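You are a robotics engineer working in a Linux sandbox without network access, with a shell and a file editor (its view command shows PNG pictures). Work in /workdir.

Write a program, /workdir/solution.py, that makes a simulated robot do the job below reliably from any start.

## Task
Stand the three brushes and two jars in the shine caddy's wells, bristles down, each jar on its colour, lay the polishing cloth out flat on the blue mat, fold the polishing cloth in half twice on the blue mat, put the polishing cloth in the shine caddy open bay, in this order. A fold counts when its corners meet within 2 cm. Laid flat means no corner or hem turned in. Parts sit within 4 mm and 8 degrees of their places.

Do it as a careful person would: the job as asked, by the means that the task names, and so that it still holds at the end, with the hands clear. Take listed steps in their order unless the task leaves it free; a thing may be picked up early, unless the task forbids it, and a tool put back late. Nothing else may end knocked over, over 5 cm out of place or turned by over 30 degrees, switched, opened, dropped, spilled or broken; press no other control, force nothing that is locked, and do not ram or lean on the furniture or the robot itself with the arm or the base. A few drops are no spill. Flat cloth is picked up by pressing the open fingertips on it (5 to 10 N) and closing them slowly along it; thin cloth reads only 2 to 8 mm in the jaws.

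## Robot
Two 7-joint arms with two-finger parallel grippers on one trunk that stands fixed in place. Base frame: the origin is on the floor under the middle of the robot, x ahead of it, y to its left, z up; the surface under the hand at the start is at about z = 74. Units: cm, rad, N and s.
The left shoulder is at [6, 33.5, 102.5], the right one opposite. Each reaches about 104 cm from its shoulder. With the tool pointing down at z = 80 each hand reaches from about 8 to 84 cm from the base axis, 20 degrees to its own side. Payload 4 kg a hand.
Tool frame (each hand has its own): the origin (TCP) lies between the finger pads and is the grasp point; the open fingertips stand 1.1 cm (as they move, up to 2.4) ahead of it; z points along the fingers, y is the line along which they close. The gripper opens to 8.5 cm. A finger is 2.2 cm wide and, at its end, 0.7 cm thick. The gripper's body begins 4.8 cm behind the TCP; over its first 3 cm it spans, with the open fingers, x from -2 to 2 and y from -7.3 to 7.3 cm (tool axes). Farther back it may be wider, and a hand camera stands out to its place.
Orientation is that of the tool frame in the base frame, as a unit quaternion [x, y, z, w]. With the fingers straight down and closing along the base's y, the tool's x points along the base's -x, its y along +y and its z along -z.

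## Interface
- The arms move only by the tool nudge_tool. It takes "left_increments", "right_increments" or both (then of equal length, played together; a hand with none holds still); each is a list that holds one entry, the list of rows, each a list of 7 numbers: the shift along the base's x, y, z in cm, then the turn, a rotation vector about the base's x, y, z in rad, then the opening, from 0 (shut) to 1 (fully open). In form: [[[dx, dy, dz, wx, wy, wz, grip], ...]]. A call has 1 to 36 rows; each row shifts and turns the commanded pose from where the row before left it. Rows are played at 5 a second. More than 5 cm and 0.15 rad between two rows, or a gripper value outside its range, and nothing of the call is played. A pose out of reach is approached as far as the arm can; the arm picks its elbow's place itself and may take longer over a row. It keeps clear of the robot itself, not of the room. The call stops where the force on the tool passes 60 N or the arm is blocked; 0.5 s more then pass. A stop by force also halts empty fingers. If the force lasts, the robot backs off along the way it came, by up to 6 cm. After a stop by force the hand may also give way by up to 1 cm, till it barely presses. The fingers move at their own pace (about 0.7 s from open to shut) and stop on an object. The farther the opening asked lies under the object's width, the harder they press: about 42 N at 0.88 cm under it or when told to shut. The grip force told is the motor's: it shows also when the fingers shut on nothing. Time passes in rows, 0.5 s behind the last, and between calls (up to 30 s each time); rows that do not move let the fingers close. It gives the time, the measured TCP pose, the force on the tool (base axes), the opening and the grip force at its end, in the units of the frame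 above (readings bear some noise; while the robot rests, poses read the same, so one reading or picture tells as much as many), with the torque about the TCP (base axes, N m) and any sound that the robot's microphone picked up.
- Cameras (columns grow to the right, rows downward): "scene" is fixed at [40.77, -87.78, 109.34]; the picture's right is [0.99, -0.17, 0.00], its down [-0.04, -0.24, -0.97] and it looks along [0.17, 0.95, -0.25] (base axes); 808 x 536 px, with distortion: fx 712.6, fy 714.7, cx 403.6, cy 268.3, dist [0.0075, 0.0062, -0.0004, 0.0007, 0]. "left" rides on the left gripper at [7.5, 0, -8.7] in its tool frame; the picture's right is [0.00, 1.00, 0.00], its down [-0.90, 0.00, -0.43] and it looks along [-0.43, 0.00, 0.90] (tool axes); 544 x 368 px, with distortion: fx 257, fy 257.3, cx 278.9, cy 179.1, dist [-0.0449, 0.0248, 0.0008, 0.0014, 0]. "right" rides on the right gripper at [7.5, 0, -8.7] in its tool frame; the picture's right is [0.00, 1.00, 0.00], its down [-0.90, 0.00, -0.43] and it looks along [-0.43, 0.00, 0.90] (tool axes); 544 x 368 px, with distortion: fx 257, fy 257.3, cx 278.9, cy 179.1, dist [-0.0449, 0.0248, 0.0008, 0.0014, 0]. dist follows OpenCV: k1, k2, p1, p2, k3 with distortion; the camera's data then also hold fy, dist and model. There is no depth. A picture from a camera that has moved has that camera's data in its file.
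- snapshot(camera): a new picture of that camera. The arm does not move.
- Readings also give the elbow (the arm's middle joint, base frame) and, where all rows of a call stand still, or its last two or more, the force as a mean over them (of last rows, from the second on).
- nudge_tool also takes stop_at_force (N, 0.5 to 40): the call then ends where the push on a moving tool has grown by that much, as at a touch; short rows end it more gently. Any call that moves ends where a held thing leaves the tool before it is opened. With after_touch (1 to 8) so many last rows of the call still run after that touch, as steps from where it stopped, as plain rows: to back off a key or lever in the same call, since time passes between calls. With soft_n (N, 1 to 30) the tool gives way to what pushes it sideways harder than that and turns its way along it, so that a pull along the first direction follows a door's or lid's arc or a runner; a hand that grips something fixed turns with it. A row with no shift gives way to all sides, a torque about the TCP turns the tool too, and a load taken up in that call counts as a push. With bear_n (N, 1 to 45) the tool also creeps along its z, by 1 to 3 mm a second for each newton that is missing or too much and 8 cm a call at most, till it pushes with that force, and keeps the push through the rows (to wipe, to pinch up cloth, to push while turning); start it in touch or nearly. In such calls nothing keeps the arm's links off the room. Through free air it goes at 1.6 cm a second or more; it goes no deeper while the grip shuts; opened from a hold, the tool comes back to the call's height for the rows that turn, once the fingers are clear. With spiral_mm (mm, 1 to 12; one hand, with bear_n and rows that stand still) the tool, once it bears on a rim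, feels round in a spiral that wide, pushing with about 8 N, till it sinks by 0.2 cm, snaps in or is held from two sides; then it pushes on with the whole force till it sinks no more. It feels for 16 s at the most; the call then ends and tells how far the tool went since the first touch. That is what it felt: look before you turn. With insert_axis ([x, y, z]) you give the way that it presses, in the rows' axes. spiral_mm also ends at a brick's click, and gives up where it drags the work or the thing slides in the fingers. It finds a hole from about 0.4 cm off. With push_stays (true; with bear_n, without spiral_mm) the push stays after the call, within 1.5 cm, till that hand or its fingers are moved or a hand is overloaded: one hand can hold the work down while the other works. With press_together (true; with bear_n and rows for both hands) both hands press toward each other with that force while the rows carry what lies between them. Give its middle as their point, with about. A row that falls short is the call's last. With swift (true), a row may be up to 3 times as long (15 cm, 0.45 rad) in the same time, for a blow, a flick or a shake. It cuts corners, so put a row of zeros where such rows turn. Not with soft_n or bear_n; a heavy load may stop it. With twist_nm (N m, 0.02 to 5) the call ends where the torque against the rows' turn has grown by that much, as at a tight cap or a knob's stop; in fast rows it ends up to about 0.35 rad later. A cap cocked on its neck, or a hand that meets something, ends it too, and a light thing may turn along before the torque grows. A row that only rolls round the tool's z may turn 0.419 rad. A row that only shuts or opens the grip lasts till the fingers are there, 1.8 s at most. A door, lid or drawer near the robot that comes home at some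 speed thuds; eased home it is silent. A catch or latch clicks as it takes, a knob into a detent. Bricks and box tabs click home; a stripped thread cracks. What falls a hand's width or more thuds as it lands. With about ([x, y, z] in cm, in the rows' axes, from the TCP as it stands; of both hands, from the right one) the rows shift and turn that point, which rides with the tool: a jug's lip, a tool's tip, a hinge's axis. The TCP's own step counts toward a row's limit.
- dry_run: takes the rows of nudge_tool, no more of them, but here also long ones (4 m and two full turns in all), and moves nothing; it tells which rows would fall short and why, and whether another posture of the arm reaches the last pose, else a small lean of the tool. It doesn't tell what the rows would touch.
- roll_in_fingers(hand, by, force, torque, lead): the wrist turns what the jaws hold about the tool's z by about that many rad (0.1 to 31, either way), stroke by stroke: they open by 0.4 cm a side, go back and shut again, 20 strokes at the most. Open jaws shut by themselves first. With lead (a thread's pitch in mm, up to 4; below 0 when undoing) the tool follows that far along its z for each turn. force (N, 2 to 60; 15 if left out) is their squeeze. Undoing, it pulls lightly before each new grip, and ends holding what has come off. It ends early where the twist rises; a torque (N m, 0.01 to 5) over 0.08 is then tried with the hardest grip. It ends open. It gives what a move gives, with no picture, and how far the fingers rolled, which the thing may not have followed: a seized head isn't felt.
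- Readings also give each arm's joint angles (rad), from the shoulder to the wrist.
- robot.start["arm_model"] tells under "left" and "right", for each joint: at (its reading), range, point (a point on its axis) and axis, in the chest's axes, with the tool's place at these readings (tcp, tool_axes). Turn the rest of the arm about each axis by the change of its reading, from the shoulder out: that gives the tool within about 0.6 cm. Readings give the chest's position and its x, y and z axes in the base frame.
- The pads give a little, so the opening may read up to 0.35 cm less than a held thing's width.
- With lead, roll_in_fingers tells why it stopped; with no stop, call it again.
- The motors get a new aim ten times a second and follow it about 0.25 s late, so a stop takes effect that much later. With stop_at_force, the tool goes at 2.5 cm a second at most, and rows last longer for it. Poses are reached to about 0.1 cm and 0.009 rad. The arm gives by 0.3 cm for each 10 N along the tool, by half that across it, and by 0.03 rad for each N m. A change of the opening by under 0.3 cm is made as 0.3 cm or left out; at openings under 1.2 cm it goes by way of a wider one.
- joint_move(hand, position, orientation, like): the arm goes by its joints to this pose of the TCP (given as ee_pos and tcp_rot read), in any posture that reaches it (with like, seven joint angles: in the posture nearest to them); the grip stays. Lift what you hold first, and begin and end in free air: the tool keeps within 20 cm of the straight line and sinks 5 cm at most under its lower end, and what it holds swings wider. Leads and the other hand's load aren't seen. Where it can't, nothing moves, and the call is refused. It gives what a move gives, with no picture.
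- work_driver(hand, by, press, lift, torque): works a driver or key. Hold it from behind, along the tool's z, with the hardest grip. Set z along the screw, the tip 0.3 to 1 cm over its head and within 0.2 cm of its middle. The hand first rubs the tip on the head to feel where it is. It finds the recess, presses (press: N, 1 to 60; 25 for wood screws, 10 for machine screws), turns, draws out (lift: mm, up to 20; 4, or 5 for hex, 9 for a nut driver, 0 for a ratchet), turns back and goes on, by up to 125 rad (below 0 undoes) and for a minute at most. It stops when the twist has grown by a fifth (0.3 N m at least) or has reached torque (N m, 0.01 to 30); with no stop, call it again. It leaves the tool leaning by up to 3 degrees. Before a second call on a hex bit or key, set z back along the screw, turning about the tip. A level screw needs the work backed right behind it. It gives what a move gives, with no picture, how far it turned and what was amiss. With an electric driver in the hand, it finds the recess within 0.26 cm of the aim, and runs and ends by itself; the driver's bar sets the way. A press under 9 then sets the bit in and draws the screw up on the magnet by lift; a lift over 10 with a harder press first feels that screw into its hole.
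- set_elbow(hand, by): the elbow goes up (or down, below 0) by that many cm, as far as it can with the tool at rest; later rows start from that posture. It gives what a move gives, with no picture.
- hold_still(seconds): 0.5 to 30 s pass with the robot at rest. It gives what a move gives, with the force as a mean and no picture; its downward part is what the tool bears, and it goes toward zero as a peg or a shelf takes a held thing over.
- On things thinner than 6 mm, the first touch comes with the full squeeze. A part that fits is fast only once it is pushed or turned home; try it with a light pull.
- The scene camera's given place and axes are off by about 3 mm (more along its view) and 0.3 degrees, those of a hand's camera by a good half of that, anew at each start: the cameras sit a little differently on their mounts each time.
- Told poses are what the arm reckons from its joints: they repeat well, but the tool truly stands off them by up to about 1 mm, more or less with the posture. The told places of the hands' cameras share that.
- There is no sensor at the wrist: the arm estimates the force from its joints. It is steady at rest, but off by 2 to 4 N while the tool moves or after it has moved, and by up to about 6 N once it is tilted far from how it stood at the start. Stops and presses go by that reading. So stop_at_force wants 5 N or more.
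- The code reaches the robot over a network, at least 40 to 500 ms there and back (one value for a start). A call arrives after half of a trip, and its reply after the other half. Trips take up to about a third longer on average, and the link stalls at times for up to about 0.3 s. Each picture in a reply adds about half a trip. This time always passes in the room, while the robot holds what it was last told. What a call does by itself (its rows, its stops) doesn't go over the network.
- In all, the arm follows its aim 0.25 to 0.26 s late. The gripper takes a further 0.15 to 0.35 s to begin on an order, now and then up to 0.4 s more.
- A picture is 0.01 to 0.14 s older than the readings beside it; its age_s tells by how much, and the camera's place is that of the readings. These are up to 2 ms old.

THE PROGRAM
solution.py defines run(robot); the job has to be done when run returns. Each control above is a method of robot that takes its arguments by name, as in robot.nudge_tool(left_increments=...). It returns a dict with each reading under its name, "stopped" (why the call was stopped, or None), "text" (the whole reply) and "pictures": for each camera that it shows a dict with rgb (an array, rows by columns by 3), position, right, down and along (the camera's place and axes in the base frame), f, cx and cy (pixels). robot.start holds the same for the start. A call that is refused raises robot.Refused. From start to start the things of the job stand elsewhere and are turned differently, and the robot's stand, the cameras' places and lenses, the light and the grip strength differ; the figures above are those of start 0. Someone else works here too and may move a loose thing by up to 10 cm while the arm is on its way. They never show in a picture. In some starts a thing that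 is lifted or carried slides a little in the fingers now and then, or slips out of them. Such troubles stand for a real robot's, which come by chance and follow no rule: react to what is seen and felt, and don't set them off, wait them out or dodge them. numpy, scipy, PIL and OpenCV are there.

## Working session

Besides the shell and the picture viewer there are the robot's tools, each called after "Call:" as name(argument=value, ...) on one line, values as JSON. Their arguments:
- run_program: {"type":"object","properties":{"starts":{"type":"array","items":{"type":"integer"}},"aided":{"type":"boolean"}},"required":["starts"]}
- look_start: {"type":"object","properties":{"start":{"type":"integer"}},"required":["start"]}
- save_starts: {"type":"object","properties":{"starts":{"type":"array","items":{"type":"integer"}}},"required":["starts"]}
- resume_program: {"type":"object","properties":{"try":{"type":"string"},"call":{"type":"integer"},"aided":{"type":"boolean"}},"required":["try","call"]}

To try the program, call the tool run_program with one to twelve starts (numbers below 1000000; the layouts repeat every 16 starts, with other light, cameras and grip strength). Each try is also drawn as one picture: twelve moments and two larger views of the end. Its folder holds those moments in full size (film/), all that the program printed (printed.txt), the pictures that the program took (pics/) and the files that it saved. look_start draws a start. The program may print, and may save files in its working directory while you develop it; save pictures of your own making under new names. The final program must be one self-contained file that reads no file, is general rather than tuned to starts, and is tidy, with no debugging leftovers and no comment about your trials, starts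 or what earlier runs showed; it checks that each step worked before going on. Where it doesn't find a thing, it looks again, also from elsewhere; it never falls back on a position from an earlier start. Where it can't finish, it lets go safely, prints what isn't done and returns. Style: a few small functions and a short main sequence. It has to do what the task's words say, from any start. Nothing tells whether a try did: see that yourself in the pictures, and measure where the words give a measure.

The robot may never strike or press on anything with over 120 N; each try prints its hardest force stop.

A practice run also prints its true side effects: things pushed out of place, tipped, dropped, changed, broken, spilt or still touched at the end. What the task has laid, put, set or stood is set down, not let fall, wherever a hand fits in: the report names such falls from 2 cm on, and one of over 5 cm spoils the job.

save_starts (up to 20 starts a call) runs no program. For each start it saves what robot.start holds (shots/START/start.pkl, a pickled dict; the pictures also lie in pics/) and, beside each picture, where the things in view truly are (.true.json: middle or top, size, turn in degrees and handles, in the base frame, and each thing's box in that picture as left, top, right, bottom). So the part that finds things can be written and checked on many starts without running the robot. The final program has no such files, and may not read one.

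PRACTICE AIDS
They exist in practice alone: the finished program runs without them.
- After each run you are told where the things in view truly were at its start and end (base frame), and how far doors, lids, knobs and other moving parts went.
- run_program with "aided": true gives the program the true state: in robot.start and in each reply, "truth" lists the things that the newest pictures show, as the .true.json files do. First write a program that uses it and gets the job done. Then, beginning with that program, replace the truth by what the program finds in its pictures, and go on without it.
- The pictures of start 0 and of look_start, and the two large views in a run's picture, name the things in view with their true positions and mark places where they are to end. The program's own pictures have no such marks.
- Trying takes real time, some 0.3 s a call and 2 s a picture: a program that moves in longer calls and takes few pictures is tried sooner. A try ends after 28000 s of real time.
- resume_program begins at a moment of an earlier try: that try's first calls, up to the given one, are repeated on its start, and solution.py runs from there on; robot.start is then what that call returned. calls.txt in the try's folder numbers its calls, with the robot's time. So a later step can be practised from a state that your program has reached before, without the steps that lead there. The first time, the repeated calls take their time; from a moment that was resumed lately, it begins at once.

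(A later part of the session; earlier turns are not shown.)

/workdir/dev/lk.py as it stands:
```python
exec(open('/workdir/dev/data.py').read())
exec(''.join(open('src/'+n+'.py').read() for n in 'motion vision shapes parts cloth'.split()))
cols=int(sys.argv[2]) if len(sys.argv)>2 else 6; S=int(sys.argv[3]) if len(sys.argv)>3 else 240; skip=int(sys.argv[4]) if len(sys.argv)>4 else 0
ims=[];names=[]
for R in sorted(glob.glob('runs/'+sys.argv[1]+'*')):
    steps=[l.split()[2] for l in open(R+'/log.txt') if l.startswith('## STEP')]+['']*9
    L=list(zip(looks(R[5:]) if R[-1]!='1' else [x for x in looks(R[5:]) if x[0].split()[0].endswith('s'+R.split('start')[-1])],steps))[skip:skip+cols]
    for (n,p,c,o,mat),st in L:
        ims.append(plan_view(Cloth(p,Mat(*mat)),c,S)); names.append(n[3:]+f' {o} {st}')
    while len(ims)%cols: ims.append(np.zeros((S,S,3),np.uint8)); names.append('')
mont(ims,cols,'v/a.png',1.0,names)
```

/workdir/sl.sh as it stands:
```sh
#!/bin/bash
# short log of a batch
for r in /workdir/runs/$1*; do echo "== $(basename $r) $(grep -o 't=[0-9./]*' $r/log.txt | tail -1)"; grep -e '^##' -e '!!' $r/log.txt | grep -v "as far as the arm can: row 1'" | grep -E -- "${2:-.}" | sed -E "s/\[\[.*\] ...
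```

Call:
run_program(starts=[0,2,3,4,5,6,7,8,9,11], aided=true)

```text
start 0: the program ran to its end; ended at 429 s after 214 calls; force stops 0; side effects: none; picture: runs/054_start0/film.png
truly, at the start (base frame, cm): black cream jar middle [62.6, -14.1, 77.1], turned -7.0 degrees; brown cream jar middle [54.9, -13.1, 77.1], turned -7.0 degrees; dauber brush middle [69.2, -14.7, 78.8], turned -98.0 degrees; dauber brush middle [68.2, -22.6, 78.7], turned -98.0 degrees; shine brush middle [57.7, -21.2, 76.9], turned -7.0 degrees; polishing cloth middle [77.4, 1.1, 76.0], its own corners [[69.3, 7.5, 74.2], [68.4, -2.6, 74.2], [84.4, -0.2, 74.3], [81.9, 13.2, 74.5]], 34% lying open; blue mat top [70.8, 3.0, 74.1], turned -90.0 degrees; shine caddy open bay top [61.3, -17.6, 74.9], turned -7.0 degrees; navy cream jar middle [57.3, 26.3, 76.1], turned -90.0 degrees; thumb nut middle [55.8, -41.2, 74.7], turned -90.0 degrees; suede brush middle [68.3, 26.3, 76.0], turned -2.0 degrees; thumb nut middle [62.0, -41.2, 74.7], turned -90.0 degrees; spacer middle [55.8, -46.8, 75.7], turned -90.0 degrees; spacer middle [62.0, -46.8, 75.7], turned -90.0 degrees; thumb nut middle [68.2, -41.2, 74.7], turned -90.0 degrees; shine caddy middle [67.9, -18.5, 75.5], turned -7.0 degrees
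truly, at the end (base frame, cm): black cream jar middle [62.6, -14.1, 77.1], turned -7.0 degrees; brown cream jar middle [54.9, -13.1, 77.1], turned -7.0 degrees; dauber brush middle [69.2, -14.7, 78.8], turned -98.0 degrees; dauber brush middle [68.2, -22.6, 78.7], turned -98.0 degrees; shine brush middle [57.7, -21.2, 76.9], turned -7.0 degrees; polishing cloth middle [69.2, 6.2, 74.4], its own corners [[52.8, 18.1, 74.5], [83.7, 18.6, 74.4], [85.5, -2.6, 74.7], [54.3, -2.6, 75.5]], 89% lying open; blue mat top [70.8, 3.0, 74.1], turned -90.0 degrees; shine caddy open bay top [61.3, -17.6, 74.9], turned -7.0 degrees; thumb nut middle [55.8, -41.2, 74.7], turned -90.0 degrees; shine caddy middle [67.9, -18.5, 75.5], turned -7.0 degrees; thumb nut middle [62.0, -41.2, 74.7], turned -90.0 degrees; spacer middle [55.8, -46.8, 75.7], turned -90.0 degrees; navy cream jar middle [57.3, 26.3, 76.1], turned -90.0 degrees; spacer middle [62.0, -46.8, 75.7], turned -90.0 degrees; thumb nut middle [68.2, -41.2, 74.7], turned -90.0 degrees; suede brush middle [68.3, 26.3, 76.0], turned -2.0 degrees
truly, parts that move: brown carton right top flap turns from 90 (shut) to 0 (open) degrees: -0 at the start, -0 to -0 on the way, -0 at the end; brown carton right bottom flap turns from 90 (shut) to 0 (open) degrees: -0 at the start, -0 to -0 on the way, -0 at the end; brown carton back top flap turns from 90 (shut) to 0 (open) degrees: 0 at the start, 0 to 0 on the way, 0 at the end; brown carton back wall turns from 90 (shut) to 0 (open) degrees: 178 at the start, 178 to 178 on the way, 178 at the end; brown carton right wall turns from 90 (shut) to 0 (open) degrees: 2 at the start, 2 to 2 on the way, 2 at the end; brown carton back bottom flap turns from 90 (shut) to 0 (open) degrees: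 0 at the start, 0 to 0 on the way, 0 at the end

start 2: the program ran to its end; ended at 416 s after 203 calls; force stops 0; side effects: none; picture: runs/054_start2/film.png
truly, at the start (base frame, cm): black cream jar middle [65.2, -23.6, 76.9], turned 0.0 degrees; brown cream jar middle [57.4, -23.6, 76.9], turned 0.0 degrees; dauber brush middle [71.8, -23.3, 78.7], turned -90.0 degrees; dauber brush middle [71.8, -31.3, 78.7], turned -90.0 degrees; shine brush middle [61.2, -31.3, 76.8], turned 0.0 degrees; polishing cloth middle [73.6, -4.6, 76.1], its own corners [[69.5, 3.0, 74.6], [65.0, -3.8, 74.2], [78.8, -6.6, 74.2], [82.2, 3.2, 74.3]], 26% lying open; blue mat top [70.8, 3.0, 74.1], turned -90.0 degrees; shine caddy open bay top [64.3, -27.3, 74.8], turned 0.0 degrees; thumb nut middle [55.8, -41.2, 74.7], turned -90.0 degrees; spacer middle [55.8, -46.8, 75.7], turned -90.0 degrees; thumb nut middle [62.0, -41.2, 74.7], turned -90.0 degrees; spacer middle [62.0, -46.8, 75.7], turned -90.0 degrees; navy cream jar middle [57.3, 26.3, 76.1], turned -90.0 degrees; thumb nut middle [68.2, -41.2, 74.7], turned -90.0 degrees; shine caddy middle [71.0, -27.3, 75.4], turned 0.0 degrees; suede brush middle [68.3, 26.3, 76.0], turned -2.0 degrees
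truly, at the end (base frame, cm): black cream jar middle [65.2, -23.6, 76.9], turned 0.0 degrees; brown cream jar middle [57.4, -23.6, 76.9], turned 0.0 degrees; dauber brush middle [71.8, -23.3, 78.7], turned -90.0 degrees; dauber brush middle [71.8, -31.3, 78.7], turned -90.0 degrees; shine brush middle [61.2, -31.3, 76.8], turned 0.0 degrees; polishing cloth middle [68.2, -0.9, 74.6], its own corners [[80.5, 13.1, 74.2], [53.4, 3.8, 74.2], [55.6, 1.4, 75.0], [86.2, -6.7, 74.7]], 65% lying open; blue mat top [70.8, 3.0, 74.1], turned -90.0 degrees; shine caddy open bay top [64.3, -27.3, 74.8], turned 0.0 degrees; thumb nut middle [55.8, -41.2, 74.7], turned -90.0 degrees; thumb nut middle [62.0, -41.2, 74.7], turned -90.0 degrees; spacer middle [55.8, -46.8, 75.7], turned -90.0 degrees; spacer middle [62.0, -46.8, 75.7], turned -90.0 degrees; thumb nut middle [68.2, -41.2, 74.7], turned -90.0 degrees; shine caddy middle [71.0, -27.3, 75.4], turned 0.0 degrees; spacer middle [68.2, -46.8, 75.7], turned -90.0 degrees; thumb nut middle [74.4, -41.2, 74.7], turned -90.0 degrees
truly, parts that move: brown carton right top flap turns from 90 (shut) to 0 (open) degrees: -0 at the start, -0 to -0 on the way, -0 at the end; brown carton back top flap turns from 90 (shut) to 0 (open) degrees: 0 at the start, 0 to 0 on the way, 0 at the end; brown carton right wall turns from 90 (shut) to 0 (open) degrees: 2 at the start, 2 to 2 on the way, 2 at the end; brown carton right bottom flap turns from 90 (shut) to 0 (open) degrees: -0 at the start, -0 to -0 on the way, -0 at the end; brown carton back bottom flap turns from 90 (shut) to 0 (open) degrees: 0 at the start, 0 to 0 on the way, 0 at the end; brown carton back wall turns from 90 (shut) to 0 (open) degrees: 178 at the start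, 178 to 178 on the way, 178 at the end

start 3: the program ran to its end; ended at 290 s after 157 calls; force stops 0; side effects: none; picture: runs/054_start3/film.png
truly, at the start (base frame, cm): black cream jar middle [65.2, -13.6, 76.9], turned 0.0 degrees; brown cream jar middle [57.4, -13.6, 76.9], turned 0.0 degrees; dauber brush middle [71.8, -13.3, 78.7], turned -90.0 degrees; dauber brush middle [71.8, -21.3, 78.7], turned -90.0 degrees; shine brush middle [61.2, -21.3, 76.8], turned 0.0 degrees; polishing cloth middle [71.5, 10.3, 76.3], its own corners [[63.7, 17.2, 74.2], [62.8, 7.3, 74.3], [78.8, 11.3, 74.2], [73.8, 19.6, 74.5]], 27% lying open; blue mat top [70.8, 13.0, 74.1], turned -90.0 degrees; shine caddy open bay top [64.3, -17.3, 74.8], turned 0.0 degrees; navy cream jar middle [57.3, 36.3, 76.1], turned -90.0 degrees; thumb nut middle [55.8, -31.2, 74.7], turned -90.0 degrees; spacer middle [55.8, -36.8, 75.7], turned -90.0 degrees; suede brush middle [68.3, 36.3, 76.0], turned -2.0 degrees; thumb nut middle [62.0, -31.2, 74.7], turned -90.0 degrees; spacer middle [62.0, -36.8, 75.7], turned -90.0 degrees; thumb nut middle [68.2, -31.2, 74.7], turned -90.0 degrees; spacer middle [68.2, -36.8, 75.7], turned -90.0 degrees
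truly, at the end (base frame, cm): black cream jar middle [65.2, -13.6, 76.9], turned 0.0 degrees; brown cream jar middle [57.4, -13.6, 76.9], turned 0.0 degrees; dauber brush middle [71.8, -13.3, 78.7], turned -90.0 degrees; dauber brush middle [71.8, -21.3, 78.7], turned -90.0 degrees; shine brush middle [61.2, -21.3, 76.8], turned 0.0 degrees; polishing cloth middle [83.9, 16.9, 75.2], its own corners [[82.1, 4.3, 74.3], [74.3, 26.3, 75.8], [84.9, 28.0, 74.2], [95.2, 20.6, 75.9]], 40% lying open; blue mat top [70.8, 13.0, 74.1], turned -90.0 degrees; shine caddy open bay top [64.3, -17.3, 74.8], turned 0.0 degrees; thumb nut middle [55.8, -31.2, 74.7], turned -90.0 degrees; thumb nut middle [62.0, -31.2, 74.7], turned -90.0 degrees; spacer middle [55.8, -36.8, 75.7], turned -90.0 degrees; spacer middle [62.0, -36.8, 75.7], turned -90.0 degrees; thumb nut middle [68.2, -31.2, 74.7], turned -90.0 degrees; shine caddy middle [71.0, -17.3, 75.4], turned 0.0 degrees; spacer middle [68.2, -36.8, 75.7], turned -90.0 degrees; navy cream jar middle [57.3, 36.3, 76.1], turned -90.0 degrees
truly, parts that move: brown carton right wall turns from 90 (shut) to 0 (open) degrees: 2 at the start, 2 to 2 on the way, 2 at the end; brown carton right bottom flap turns from 90 (shut) to 0 (open) degrees: -0 at the start, -0 to -0 on the way, -0 at the end; brown carton right top flap turns from 90 (shut) to 0 (open) degrees: -0 at the start, -0 to -0 on the way, -0 at the end; brown carton back wall turns from 90 (shut) to 0 (open) degrees: 178 at the start, 178 to 178 on the way, 178 at the end; brown carton back bottom flap turns from 90 (shut) to 0 (open) degrees: 0 at the start, 0 to 0 on the way, 0 at the end; brown carton back top flap turns from 90 (shut) to 0 (open) degrees: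 0 at the start, 0 to 0 on the way, 0 at the end

start 4: the program ran to its end; ended at 400 s after 195 calls; force stops 0; side effects: none; picture: runs/054_start4/film.png
truly, at the start (base frame, cm): black cream jar middle [65.2, -13.6, 76.9], turned 0.0 degrees; brown cream jar middle [57.4, -13.6, 76.9], turned 0.0 degrees; dauber brush middle [71.8, -13.3, 78.7], turned -90.0 degrees; dauber brush middle [71.8, -21.3, 78.7], turned -90.0 degrees; shine brush middle [61.2, -21.3, 76.8], turned 0.0 degrees; polishing cloth middle [77.2, 4.6, 76.1], its own corners [[70.2, 12.6, 77.3], [68.8, 5.5, 74.2], [83.0, 1.4, 74.2], [86.7, 10.8, 76.1]], 25% lying open; blue mat top [70.8, 13.0, 74.1], turned -90.0 degrees; shine caddy open bay top [64.3, -17.3, 74.8], turned 0.0 degrees; thumb nut middle [55.8, -31.2, 74.7], turned -90.0 degrees; spacer middle [55.8, -36.8, 75.7], turned -90.0 degrees; thumb nut middle [62.0, -31.2, 74.7], turned -90.0 degrees; spacer middle [62.0, -36.8, 75.7], turned -90.0 degrees; thumb nut middle [68.2, -31.2, 74.7], turned -90.0 degrees; spacer middle [68.2, -36.8, 75.7], turned -90.0 degrees; sole brush middle [56.3, -46.5, 76.0], turned -88.0 degrees; sole brush middle [62.5, -46.5, 76.0], turned -91.0 degrees
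truly, at the end (base frame, cm): black cream jar middle [65.2, -13.6, 76.9], turned 0.0 degrees; brown cream jar middle [57.4, -13.6, 76.9], turned 0.0 degrees; dauber brush middle [71.8, -13.3, 78.7], turned -90.0 degrees; dauber brush middle [71.8, -21.3, 78.7], turned -90.0 degrees; shine brush middle [61.2, -21.3, 76.8], turned 0.0 degrees; polishing cloth middle [72.1, 2.7, 75.3], its own corners [[70.7, 3.7, 76.3], [71.9, 10.0, 75.0], [78.0, 4.5, 75.7], [74.8, 10.3, 74.2]], 25% lying open; blue mat top [70.8, 13.0, 74.1], turned -90.0 degrees; shine caddy open bay top [64.3, -17.3, 74.8], turned 0.0 degrees; thumb nut middle [55.8, -31.2, 74.7], turned -90.0 degrees; thumb nut middle [62.0, -31.2, 74.7], turned -90.0 degrees; spacer middle [55.8, -36.8, 75.7], turned -90.0 degrees; spacer middle [62.0, -36.8, 75.7], turned -90.0 degrees; thumb nut middle [68.2, -31.2, 74.7], turned -90.0 degrees; shine caddy middle [71.0, -17.3, 75.4], turned 0.0 degrees; spacer middle [68.2, -36.8, 75.7], turned -90.0 degrees; thumb nut middle [74.4, -31.2, 74.7], turned -90.0 degrees
truly, parts that move: brown carton back wall turns from 90 (shut) to 0 (open) degrees: 178 at the start, 178 to 178 on the way, 178 at the end; brown carton back top flap turns from 90 (shut) to 0 (open) degrees: 0 at the start, 0 to 0 on the way, 0 at the end; brown carton back bottom flap turns from 90 (shut) to 0 (open) degrees: 0 at the start, 0 to 0 on the way, 0 at the end; brown carton right wall turns from 90 (shut) to 0 (open) degrees: 2 at the start, 2 to 2 on the way, 2 at the end; brown carton right top flap turns from 90 (shut) to 0 (open) degrees: -0 at the start, -0 to -0 on the way, -0 at the end; brown carton right bottom flap turns from 90 (shut) to 0 (open) degrees: -0 at the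 start, -0 to -0 on the way, -0 at the end

start 5: the program ran to its end; ended at 411 s after 199 calls; force stops 0; side effects: none; picture: runs/054_start5/film.png
truly, at the start (base frame, cm): black cream jar middle [65.2, -23.6, 76.9], turned 0.0 degrees; brown cream jar middle [57.4, -23.6, 76.9], turned 0.0 degrees; dauber brush middle [71.8, -23.3, 78.7], turned -90.0 degrees; dauber brush middle [71.8, -31.3, 78.7], turned -90.0 degrees; shine brush middle [61.2, -31.3, 76.8], turned 0.0 degrees; polishing cloth middle [78.4, 0.7, 76.0], its own corners [[69.9, 6.0, 74.2], [72.1, -4.4, 74.2], [86.4, 5.6, 74.2], [83.3, 9.1, 75.0]], 27% lying open; blue mat top [70.8, 3.0, 74.1], turned -90.0 degrees; shine caddy open bay top [64.3, -27.3, 74.8], turned 0.0 degrees; thumb nut middle [55.8, -41.2, 74.7], turned -90.0 degrees; spacer middle [55.8, -46.8, 75.7], turned -90.0 degrees; navy cream jar middle [57.3, 26.3, 76.1], turned -90.0 degrees; thumb nut middle [62.0, -41.2, 74.7], turned -90.0 degrees; spacer middle [62.0, -46.8, 75.7], turned -90.0 degrees; suede brush middle [68.3, 26.3, 76.0], turned -2.0 degrees; thumb nut middle [68.2, -41.2, 74.7], turned -90.0 degrees; sole brush middle [56.3, -56.5, 76.0], turned -88.0 degrees
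truly, at the end (base frame, cm): black cream jar middle [65.2, -23.6, 76.9], turned 0.0 degrees; brown cream jar middle [57.4, -23.6, 76.9], turned 0.0 degrees; dauber brush middle [71.8, -23.3, 78.7], turned -90.0 degrees; dauber brush middle [71.8, -31.3, 78.7], turned -90.0 degrees; shine brush middle [61.2, -31.3, 76.8], turned 0.0 degrees; polishing cloth middle [75.7, -0.5, 74.5], its own corners [[82.4, 15.4, 74.8], [80.6, -7.6, 75.2], [63.9, -16.6, 74.7], [63.9, 15.0, 74.2]], 78% lying open; blue mat top [70.8, 3.0, 74.1], turned -90.0 degrees; shine caddy open bay top [64.3, -27.3, 74.8], turned 0.0 degrees; thumb nut middle [55.8, -41.2, 74.7], turned -90.0 degrees; thumb nut middle [62.0, -41.2, 74.7], turned -90.0 degrees; spacer middle [55.8, -46.8, 75.7], turned -90.0 degrees; spacer middle [62.0, -46.8, 75.7], turned -90.0 degrees; thumb nut middle [68.2, -41.2, 74.7], turned -90.0 degrees; shine caddy middle [71.0, -27.3, 75.4], turned 0.0 degrees; spacer middle [68.2, -46.8, 75.7], turned -90.0 degrees; navy cream jar middle [57.3, 26.3, 76.1], turned -90.0 degrees
truly, parts that move: brown carton right wall turns from 90 (shut) to 0 (open) degrees: 2 at the start, 2 to 2 on the way, 2 at the end; brown carton right top flap turns from 90 (shut) to 0 (open) degrees: -0 at the start, -0 to -0 on the way, -0 at the end; brown carton back top flap turns from 90 (shut) to 0 (open) degrees: 0 at the start, 0 to 0 on the way, 0 at the end; brown carton right bottom flap turns from 90 (shut) to 0 (open) degrees: -0 at the start, -0 to -0 on the way, -0 at the end; brown carton back wall turns from 90 (shut) to 0 (open) degrees: 178 at the start, 178 to 178 on the way, 178 at the end; brown carton back bottom flap turns from 90 (shut) to 0 (open) degrees: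 0 at the start, 0 to 0 on the way, 0 at the end

start 6: the program ran to its end; ended at 388 s after 187 calls; force stops 0; side effects: none; picture: runs/054_start6/film.png
truly, at the start (base frame, cm): black cream jar middle [65.2, -23.6, 76.9], turned 0.0 degrees; brown cream jar middle [57.4, -23.6, 76.9], turned 0.0 degrees; dauber brush middle [71.8, -23.3, 78.7], turned -90.0 degrees; dauber brush middle [71.8, -31.3, 78.7], turned -90.0 degrees; shine brush middle [61.2, -31.3, 76.8], turned 0.0 degrees; polishing cloth middle [78.0, -0.4, 76.1], its own corners [[69.5, 4.5, 75.7], [70.6, -4.5, 74.2], [84.8, 0.9, 74.2], [81.8, 10.4, 74.4]], 26% lying open; blue mat top [70.8, 3.0, 74.1], turned -90.0 degrees; shine caddy open bay top [64.3, -27.3, 74.8], turned 0.0 degrees; navy cream jar middle [57.3, 26.3, 76.1], turned -90.0 degrees; thumb nut middle [55.8, -41.2, 74.7], turned -90.0 degrees; spacer middle [55.8, -46.8, 75.7], turned -90.0 degrees; suede brush middle [68.3, 26.3, 76.0], turned -2.0 degrees; thumb nut middle [62.0, -41.2, 74.7], turned -90.0 degrees; spacer middle [62.0, -46.8, 75.7], turned -90.0 degrees; sole brush middle [56.3, -56.5, 76.0], turned -88.0 degrees; thumb nut middle [68.2, -41.2, 74.7], turned -90.0 degrees
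truly, at the end (base frame, cm): black cream jar middle [65.2, -23.6, 76.9], turned 0.0 degrees; brown cream jar middle [57.4, -23.6, 76.9], turned 0.0 degrees; dauber brush middle [71.8, -23.3, 78.7], turned -90.0 degrees; dauber brush middle [71.8, -31.3, 78.7], turned -90.0 degrees; shine brush middle [61.2, -31.3, 76.8], turned 0.0 degrees; polishing cloth middle [63.8, -0.1, 74.7], its own corners [[56.3, 5.2, 77.4], [56.7, 5.2, 75.2], [56.5, 5.9, 74.2], [57.6, 3.8, 75.1]], 25% lying open; blue mat top [70.8, 3.0, 74.1], turned -90.0 degrees; shine caddy open bay top [64.3, -27.3, 74.8], turned 0.0 degrees; shine caddy middle [71.0, -27.3, 75.4], turned 0.0 degrees; navy cream jar middle [57.3, 26.3, 76.1], turned -90.0 degrees; thumb nut middle [55.8, -41.2, 74.7], turned -90.0 degrees; thumb nut middle [62.0, -41.2, 74.7], turned -90.0 degrees; suede brush middle [68.3, 26.3, 76.0], turned -2.0 degrees; spacer middle [55.8, -46.8, 75.7], turned -90.0 degrees; spacer middle [62.0, -46.8, 75.7], turned -90.0 degrees; thumb nut middle [68.2, -41.2, 74.7], turned -90.0 degrees
truly, parts that move: brown carton right wall turns from 90 (shut) to 0 (open) degrees: 2 at the start, 2 to 2 on the way, 2 at the end; brown carton right bottom flap turns from 90 (shut) to 0 (open) degrees: -0 at the start, -0 to -0 on the way, -0 at the end; brown carton back top flap turns from 90 (shut) to 0 (open) degrees: 0 at the start, 0 to 0 on the way, 0 at the end; brown carton back bottom flap turns from 90 (shut) to 0 (open) degrees: 0 at the start, 0 to 0 on the way, 0 at the end; brown carton back wall turns from 90 (shut) to 0 (open) degrees: 178 at the start, 178 to 178 on the way, 178 at the end; brown carton right top flap turns from 90 (shut) to 0 (open) degrees: -0 at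 the start, -0 to -0 on the way, -0 at the end

start 7: the program ran to its end; ended at 276 s after 162 calls; force stops 0; side effects: none; picture: runs/054_start7/film.png
truly, at the start (base frame, cm): black cream jar middle [65.2, -23.6, 76.9], turned 0.0 degrees; brown cream jar middle [57.4, -23.6, 76.9], turned 0.0 degrees; dauber brush middle [71.8, -23.3, 78.7], turned -90.0 degrees; dauber brush middle [71.8, -31.3, 78.7], turned -90.0 degrees; shine brush middle [61.2, -31.3, 76.8], turned 0.0 degrees; polishing cloth middle [77.8, -0.6, 76.2], its own corners [[69.3, 5.1, 74.2], [70.1, -4.4, 74.2], [84.0, 1.8, 74.2], [78.9, 10.3, 74.6]], 27% lying open; blue mat top [70.8, 3.0, 74.1], turned -90.0 degrees; shine caddy open bay top [64.3, -27.3, 74.8], turned 0.0 degrees; navy cream jar middle [57.3, 26.3, 76.1], turned -90.0 degrees; suede brush middle [68.3, 26.3, 76.0], turned -2.0 degrees; thumb nut middle [55.8, -41.2, 74.7], turned -90.0 degrees; spacer middle [55.8, -46.8, 75.7], turned -90.0 degrees; thumb nut middle [62.0, -41.2, 74.7], turned -90.0 degrees; spacer middle [62.0, -46.8, 75.7], turned -90.0 degrees; lace box middle [81.0, 26.3, 75.3], turned 2.0 degrees; brown carton right bottom flap middle [58.3, 40.5, 74.5], turned to -0.0 degrees (shut 90.0, open 0.0)
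truly, at the end (base frame, cm): black cream jar middle [65.2, -23.6, 76.9], turned 0.0 degrees; brown cream jar middle [57.4, -23.6, 76.9], turned 0.0 degrees; dauber brush middle [71.8, -23.3, 78.7], turned -90.0 degrees; dauber brush middle [71.8, -31.3, 78.7], turned -90.0 degrees; shine brush middle [61.2, -31.3, 76.8], turned 0.0 degrees; polishing cloth middle [69.6, 1.6, 76.0], its own corners [[55.4, 4.7, 74.9], [70.5, 3.1, 74.2], [78.7, 4.7, 77.4], [67.2, 3.9, 75.9]], 25% lying open; blue mat top [70.8, 3.0, 74.1], turned -90.0 degrees; shine caddy open bay top [64.3, -27.3, 74.8], turned 0.0 degrees; thumb nut middle [55.8, -41.2, 74.7], turned -90.0 degrees; thumb nut middle [62.0, -41.2, 74.7], turned -90.0 degrees; spacer middle [55.8, -46.8, 75.7], turned -90.0 degrees; spacer middle [62.0, -46.8, 75.7], turned -90.0 degrees; thumb nut middle [68.2, -41.2, 74.7], turned -90.0 degrees; shine caddy middle [71.0, -27.3, 75.4], turned 0.0 degrees; spacer middle [68.2, -46.8, 75.7], turned -90.0 degrees; navy cream jar middle [57.3, 26.3, 76.1], turned -90.0 degrees
truly, parts that move: brown carton right bottom flap turns from 90 (shut) to 0 (open) degrees: -0 at the start, -0 to -0 on the way, -0 at the end; brown carton right wall turns from 90 (shut) to 0 (open) degrees: 2 at the start, 2 to 2 on the way, 2 at the end; brown carton right top flap turns from 90 (shut) to 0 (open) degrees: -0 at the start, -0 to -0 on the way, -0 at the end; brown carton back top flap turns from 90 (shut) to 0 (open) degrees: 0 at the start, 0 to 0 on the way, 0 at the end; brown carton back wall turns from 90 (shut) to 0 (open) degrees: 178 at the start, 178 to 178 on the way, 178 at the end; brown carton back bottom flap turns from 90 (shut) to 0 (open) degrees: 0 at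 the start, 0 to 0 on the way, 0 at the end

start 8: the program ran to its end; ended at 301 s after 161 calls; force stops 0; side effects: none; picture: runs/054_start8/film.png
truly, at the start (base frame, cm): black cream jar middle [65.2, -23.6, 76.9], turned 0.0 degrees; brown cream jar middle [57.4, -23.6, 76.9], turned 0.0 degrees; dauber brush middle [71.8, -23.3, 78.7], turned -90.0 degrees; dauber brush middle [71.8, -31.3, 78.7], turned -90.0 degrees; shine brush middle [61.2, -31.3, 76.8], turned 0.0 degrees; polishing cloth middle [79.1, 1.2, 75.9], its own corners [[70.7, 7.0, 74.2], [70.1, -1.2, 74.4], [86.1, 0.7, 74.2], [85.0, 12.5, 74.4]], 33% lying open; blue mat top [70.8, 3.0, 74.1], turned -90.0 degrees; shine caddy open bay top [64.3, -27.3, 74.8], turned 0.0 degrees; navy cream jar middle [57.3, 26.3, 76.1], turned -90.0 degrees; spacer middle [55.8, -46.8, 75.7], turned -90.0 degrees; thumb nut middle [55.8, -41.2, 74.7], turned -90.0 degrees; spacer middle [62.0, -46.8, 75.7], turned -90.0 degrees; thumb nut middle [62.0, -41.2, 74.7], turned -90.0 degrees; suede brush middle [68.3, 26.3, 76.0], turned -2.0 degrees; sole brush middle [56.3, -56.5, 76.0], turned -88.0 degrees; spacer middle [68.2, -46.8, 75.7], turned -90.0 degrees
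truly, at the end (base frame, cm): black cream jar middle [65.2, -23.6, 76.9], turned 0.0 degrees; brown cream jar middle [57.4, -23.6, 76.9], turned 0.0 degrees; dauber brush middle [71.8, -23.3, 78.7], turned -90.0 degrees; dauber brush middle [71.8, -31.3, 78.7], turned -90.0 degrees; shine brush middle [61.2, -31.3, 76.8], turned 0.0 degrees; polishing cloth middle [66.5, 1.8, 75.5], its own corners [[65.2, 7.1, 74.7], [55.9, 4.5, 74.2], [56.6, 7.5, 74.6], [64.1, 7.0, 74.3]], 27% lying open; blue mat top [70.8, 3.0, 74.1], turned -90.0 degrees; shine caddy open bay top [64.3, -27.3, 74.8], turned 0.0 degrees; thumb nut middle [55.8, -41.2, 74.7], turned -90.0 degrees; thumb nut middle [62.0, -41.2, 74.7], turned -90.0 degrees; spacer middle [55.8, -46.8, 75.7], turned -90.0 degrees; spacer middle [62.0, -46.8, 75.7], turned -90.0 degrees; thumb nut middle [68.2, -41.2, 74.7], turned -90.0 degrees; shine caddy middle [71.0, -27.3, 75.4], turned 0.0 degrees; spacer middle [68.2, -46.8, 75.7], turned -90.0 degrees; navy cream jar middle [57.3, 26.3, 76.1], turned -90.0 degrees
truly, parts that move: brown carton right wall turns from 90 (shut) to 0 (open) degrees: 2 at the start, 2 to 2 on the way, 2 at the end; brown carton right top flap turns from 90 (shut) to 0 (open) degrees: -0 at the start, -0 to -0 on the way, -0 at the end; brown carton right bottom flap turns from 90 (shut) to 0 (open) degrees: -0 at the start, -0 to -0 on the way, -0 at the end; brown carton back bottom flap turns from 90 (shut) to 0 (open) degrees: 0 at the start, 0 to 0 on the way, 0 at the end; brown carton back wall turns from 90 (shut) to 0 (open) degrees: 178 at the start, 178 to 178 on the way, 178 at the end; brown carton front bottom flap turns from 90 (shut) to 0 (open) degrees: 0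 at the start, 0 to 0 on the way, 0 at the end; brown carton left bottom flap turns from 90 (shut) to 0 (open) degrees: 0 at the start, 0 to 0 on the way, 0 at the end; brown carton back top flap turns from 90 (shut) to 0 (open) degrees: 0 at the start, 0 to 0 on the way, 0 at the end

start 9: the program ran to its end; ended at 484 s after 231 calls; force stops 1, the hardest at 60 N; side effects: none; picture: runs/054_start9/film.png
truly, at the start (base frame, cm): black cream jar middle [66.8, -18.6, 77.0], turned -15.0 degrees; brown cream jar middle [59.3, -16.6, 77.0], turned -15.0 degrees; dauber brush middle [73.3, -20.0, 78.8], turned -105.0 degrees; dauber brush middle [71.3, -27.7, 78.7], turned -105.0 degrees; shine brush middle [61.0, -25.0, 76.9], turned -15.0 degrees; polishing cloth middle [73.9, 4.0, 76.1], its own corners [[68.5, 11.6, 74.2], [65.8, 1.8, 74.2], [81.5, 3.1, 74.2], [76.9, 14.6, 74.2]], 28% lying open; blue mat top [70.8, 3.0, 74.1], turned -90.0 degrees; shine caddy open bay top [65.1, -22.0, 74.9], turned -15.0 degrees; navy cream jar middle [57.3, 26.3, 76.1], turned -90.0 degrees; suede brush middle [68.3, 26.3, 76.0], turned -2.0 degrees; thumb nut middle [55.8, -41.2, 74.7], turned -90.0 degrees; thumb nut middle [62.0, -41.2, 74.7], turned -90.0 degrees; spacer middle [55.8, -46.8, 75.7], turned -90.0 degrees; spacer middle [62.0, -46.8, 75.7], turned -90.0 degrees; brown carton right bottom flap middle [58.3, 40.5, 74.5], turned to -0.0 degrees (shut 90.0, open 0.0); thumb nut middle [68.2, -41.2, 74.7], turned -90.0 degrees
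truly, at the end (base frame, cm): black cream jar middle [66.8, -18.6, 77.0], turned -15.0 degrees; brown cream jar middle [59.3, -16.6, 77.0], turned -15.0 degrees; dauber brush middle [73.3, -20.0, 78.8], turned -105.0 degrees; dauber brush middle [71.3, -27.7, 78.7], turned -105.0 degrees; shine brush middle [61.0, -25.0, 76.9], turned -15.0 degrees; polishing cloth middle [80.7, 3.5, 75.4], its own corners [[68.4, 12.1, 74.2], [73.8, 0.4, 75.6], [76.9, -2.8, 75.3], [83.9, 15.4, 74.4]], 31% lying open; blue mat top [70.8, 3.0, 74.1], turned -90.0 degrees; shine caddy open bay top [65.1, -22.0, 74.9], turned -15.0 degrees; thumb nut middle [55.8, -41.2, 74.7], turned -90.0 degrees; thumb nut middle [62.0, -41.2, 74.7], turned -90.0 degrees; spacer middle [55.8, -46.8, 75.7], turned -90.0 degrees; spacer middle [62.0, -46.8, 75.7], turned -90.0 degrees; shine caddy middle [71.5, -23.6, 75.5], turned -15.0 degrees; thumb nut middle [68.2, -41.2, 74.7], turned -90.0 degrees; navy cream jar middle [57.3, 26.3, 76.1], turned -90.0 degrees; spacer middle [68.2, -46.8, 75.7], turned -90.0 degrees
truly, parts that move: brown carton right bottom flap turns from 90 (shut) to 0 (open) degrees: -0 at the start, -0 to -0 on the way, -0 at the end; brown carton right wall turns from 90 (shut) to 0 (open) degrees: 2 at the start, 2 to 2 on the way, 2 at the end; brown carton right top flap turns from 90 (shut) to 0 (open) degrees: -0 at the start, -0 to -0 on the way, -0 at the end; brown carton back wall turns from 90 (shut) to 0 (open) degrees: 178 at the start, 178 to 178 on the way, 178 at the end; brown carton back top flap turns from 90 (shut) to 0 (open) degrees: 0 at the start, 0 to 0 on the way, 0 at the end; brown carton back bottom flap turns from 90 (shut) to 0 (open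) degrees: 0 at the start, 0 to 0 on the way, 0 at the end

start 11: the program ran to its end; ended at 396 s after 227 calls; force stops 0; side effects: none; picture: runs/054_start11/film.png
truly, at the start (base frame, cm): black cream jar middle [65.2, -23.6, 76.9], turned 0.0 degrees; brown cream jar middle [57.4, -23.6, 76.9], turned 0.0 degrees; dauber brush middle [71.8, -23.3, 78.7], turned -90.0 degrees; dauber brush middle [71.8, -31.3, 78.7], turned -90.0 degrees; shine brush middle [61.2, -31.3, 76.8], turned 0.0 degrees; polishing cloth middle [78.1, -6.7, 76.0], its own corners [[73.6, 1.4, 74.2], [69.3, -7.6, 74.5], [84.9, -9.7, 74.2], [84.1, 0.9, 74.3]], 24% lying open; blue mat top [70.8, 3.0, 74.1], turned -90.0 degrees; shine caddy open bay top [64.3, -27.3, 74.8], turned 0.0 degrees; navy cream jar middle [57.3, 26.3, 76.1], turned -90.0 degrees; thumb nut middle [55.8, -41.2, 74.7], turned -90.0 degrees; suede brush middle [68.3, 26.3, 76.0], turned -2.0 degrees; spacer middle [55.8, -46.8, 75.7], turned -90.0 degrees; thumb nut middle [62.0, -41.2, 74.7], turned -90.0 degrees; spacer middle [62.0, -46.8, 75.7], turned -90.0 degrees; sole brush middle [56.3, -56.5, 76.0], turned -88.0 degrees; thumb nut middle [68.2, -41.2, 74.7], turned -90.0 degrees
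truly, at the end (base frame, cm): black cream jar middle [65.2, -23.6, 76.9], turned 0.0 degrees; brown cream jar middle [57.4, -23.6, 76.9], turned 0.0 degrees; dauber brush middle [71.8, -23.3, 78.7], turned -90.0 degrees; dauber brush middle [71.8, -31.3, 78.7], turned -90.0 degrees; shine brush middle [61.2, -31.3, 76.8], turned 0.0 degrees; polishing cloth middle [69.9, 4.3, 74.4], its own corners [[85.4, 17.7, 74.2], [54.1, 15.9, 74.2], [54.3, -9.1, 74.5], [86.7, -7.1, 74.8]], 96% lying open; blue mat top [70.8, 3.0, 74.1], turned -90.0 degrees; shine caddy open bay top [64.3, -27.3, 74.8], turned 0.0 degrees; thumb nut middle [55.8, -41.2, 74.7], turned -90.0 degrees; thumb nut middle [62.0, -41.2, 74.7], turned -90.0 degrees; spacer middle [55.8, -46.8, 75.7], turned -90.0 degrees; spacer middle [62.0, -46.8, 75.7], turned -90.0 degrees; thumb nut middle [68.2, -41.2, 74.7], turned -90.0 degrees; shine caddy middle [71.0, -27.3, 75.4], turned 0.0 degrees; spacer middle [68.2, -46.8, 75.7], turned -90.0 degrees; navy cream jar middle [57.3, 26.3, 76.1], turned -90.0 degrees
truly, parts that move: brown carton right top flap turns from 90 (shut) to 0 (open) degrees: -0 at the start, -0 to -0 on the way, -0 at the end; brown carton back top flap turns from 90 (shut) to 0 (open) degrees: 0 at the start, 0 to 0 on the way, 0 at the end; brown carton right wall turns from 90 (shut) to 0 (open) degrees: 2 at the start, 2 to 2 on the way, 2 at the end; brown carton back bottom flap turns from 90 (shut) to 0 (open) degrees: 0 at the start, 0 to 0 on the way, 0 at the end; brown carton right bottom flap turns from 90 (shut) to 0 (open) degrees: -0 at the start, -0 to -0 on the way, -0 at the end; brown carton back wall turns from 90 (shut) to 0 (open) degrees: 178 at the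 start, 178 to 178 on the way, 178 at the end
```

```bash
cd /workdir; ./sl.sh 054 'look|STEP|trouble|FAIL|meet|!!' 900
```

```text
== 054_start0 t=428.0/904
look o0.34 ;STEP tips tips;look o0.29 ;STEP tips tips;look o0.83 ;STEP side left;look o0.94 ;STEP towards near;look o0.93 ;STEP away near;look o0.94 ;STEP towards near;look o0.95 ;STEP side left;look o0.89 ;FAILED the cloth could not be laid flat;

== 054_start11 t=395.4/812
look o0.24 ;STEP tips tips;look o0.59 ;STEP tips tips;look o0.63 ;STEP side left;look o0.92 ;STEP towards near;look o0.95 ;STEP away near;look o0.89 ;STEP side right;look o0.96 ;STEP towards near;look o0.96 ;FAILED the cloth could not be laid flat;

== 054_start2 t=415.1/961
look o0.26 ;STEP tips tips;look o0.33 ;STEP tips tips;look o0.45 ;STEP side right;look o0.48 ;STEP side right;look o0.54 ;STEP side right;look o0.54 ;STEP side right;look o0.61 ;STEP side right;look o0.65 ;FAILED the cloth could not be laid flat;

== 054_start3 t=289.2/469
look o0.27 ;STEP tips tips; !! [stopped in row 7 (right hand: the held thing left the too;look o0.39 ;STEP towards near; !! [right hand out of reach: joint 4 at its end (1 is at the s;trouble the hands cannot get there;look o0.39 ;STEP away near; !! [right hand out of reach: joint 4 at its end (1 is at the s;trouble the hands cannot get there;look o0.39 ;STEP towards near; !! [right hand out of reach: joint 4 at its end (1 is at the s;trouble the hands cannot get there;look o0.39 ;STEP away near; !! [right hand out of reach: joint 4 at its end (1 is at the s;trouble the hands cannot get there;look o0.4 ;STEP towards near; !! [right hand out of reach: joint 4 at its end (1 is at the s;trouble the hands cannot get there;look o0.4 ;STEP away near; !! [right hand out of reach: joint 4 at its end (1 is at the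 s;trouble the hands cannot get there;look o0.4 ;FAILED the cloth could not be laid f

== 054_start4 t=399.5/816
look o0.25 ;STEP tips tips;look o0.48 ;STEP tips tips; !! [stopped in row 12 (right hand: the held thing left the to;trouble the cloth slipped out of the fingers;look o0.29 ;STEP tips tips; !! [stopped in row 2 (right hand: the arm was blocked (hand o; !! [stopped in row 1 (right hand: the arm was blocked (hand o; !! [stopped in row 8 (right hand: the held thing left the too;trouble the cloth slipped out of the fingers;look o0.31 ;STEP tips tips;trouble the cloths corner is not where it was;look o0.27 ;STEP tips tips;trouble the cloths corner is not where it was;look o0.26 ;STEP tips tips;trouble the cloths corner is not where it was;look o0.27 ;STEP tips tips;look o0.25 ;FAILED the cloth could not be laid flat;

== 054_start5 t=409.7/846
look o0.27 ;STEP tips tips;look o0.41 ;STEP tips tips; !! [stopped in row 1 (left hand: the held thing left the tool;look o0.57 ;STEP tips tips;look o0.55 ;STEP towards near;look o0.69 ;STEP away near;look o0.7 ;STEP towards near;look o0.86 ;STEP away near;look o0.78 ;FAILED the cloth could not be laid flat;

== 054_start6 t=387.8/796
look o0.26 ;STEP tips tips;look o0.7 ;STEP side left; !! [right hand out of reach: joint 7 at its end (1 is at the s;look o0.96 ;STEP towards near;look o0.96 ;STEP away near;look o0.97 ;STEP flat;meet hang1 10=4.4 32=1.7 o0.1;look o0.51 ;STEP f1;meet fold1 10=2.7 32=3.0 o0.51;meet hang2 10=2.8 20=3.2 21=1.3 30=3.9 31=1.9 32=2.9 o0.1;look o0.25 ;STEP f2;meet fold2 10=2.3 20=3.2 21=1.2 30=3.4 31=1.8 32=2.6 o0.25;FAILED the hems could not be pinched;

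== 054_start7 t=275.2/520
look o0.27 ;STEP tips tips;look o0.26 ;STEP tips tips;trouble the cloths corner is not where it was;look o0.27 ;STEP tips tips;trouble the cloths corner is not where it was;look o0.26 ;STEP tips tips;trouble the cloths corner is not where it was;look o0.27 ;STEP tips tips;trouble the cloths corner is not where it was;look o0.26 ;STEP tips tips; !! [stopped in row 13 (right hand: the held thing left the to;trouble the cloth slipped out of the fingers;look o0.25 ;STEP tips tips;trouble the cloths corner is not where it was;look o0.25 ;FAILED the cloth could not be laid flat;

== 054_start8 t=301.3/596
look o0.33 ;STEP tips tips;look o0.78 ;STEP side left; !! [stopped in row 3 (right hand: the held thing left the too;trouble the cloth slipped out of the fingers;look o0.78 ;STEP side left;look o0.95 ;STEP flat;meet hang1 10=1.3 32=3.0 o0.08;look o0.5 ;STEP f1;meet fold1 10=0.4 32=0.7 o0.5;meet hang2 10=1.7 20=2.3 21=1.9 30=0.5 31=1.4 32=1.8 o0.11;look o0.28 ;STEP f2;meet fold2 10=2.1 20=2.6 21=0.7 30=0.5 31=2.1 32=2.6 o0.28;meet hang3 21=3.6 30=1.2 o0.14;look o0.27 ;STEP f3;meet moved 21=3.1 30=1.2 32=7.5 o0.27;

== 054_start9 t=483.4/1040
look o0.28 ;STEP tips tips;look o0.31 ;STEP tips tips;look o0.32 ;STEP tips tips; !! [stopped in row 1 (right hand: the arm was blocked (hand o;trouble the cloth could not be pinched;look o0.33 ;STEP tips tips; !! [stopped in row 3 (right hand: the force on the tool passe; !! [stopped in row 10 (right hand: the held thing left the to;trouble the cloth slipped out of the fingers;look o0.32 ;STEP tips tips; !! [stopped in row 12 (left hand: the held thing left the too;trouble the cloth slipped out of the fingers;look o0.23 ;STEP tips tips;look o0.3 ;STEP tips tips; !! [stopped in row 1 (left hand: the held thing left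 the tool;look o0.31 ;FAILED the cloth could not be laid flat;
```

```bash
cd /workdir && python3 dev/lk.py '054_start[02456]' 8 240 && cp v/a.png v/b.png && python3 dev/lk.py '054_start[13789]*' 8 240
```

```text
(no output)
```

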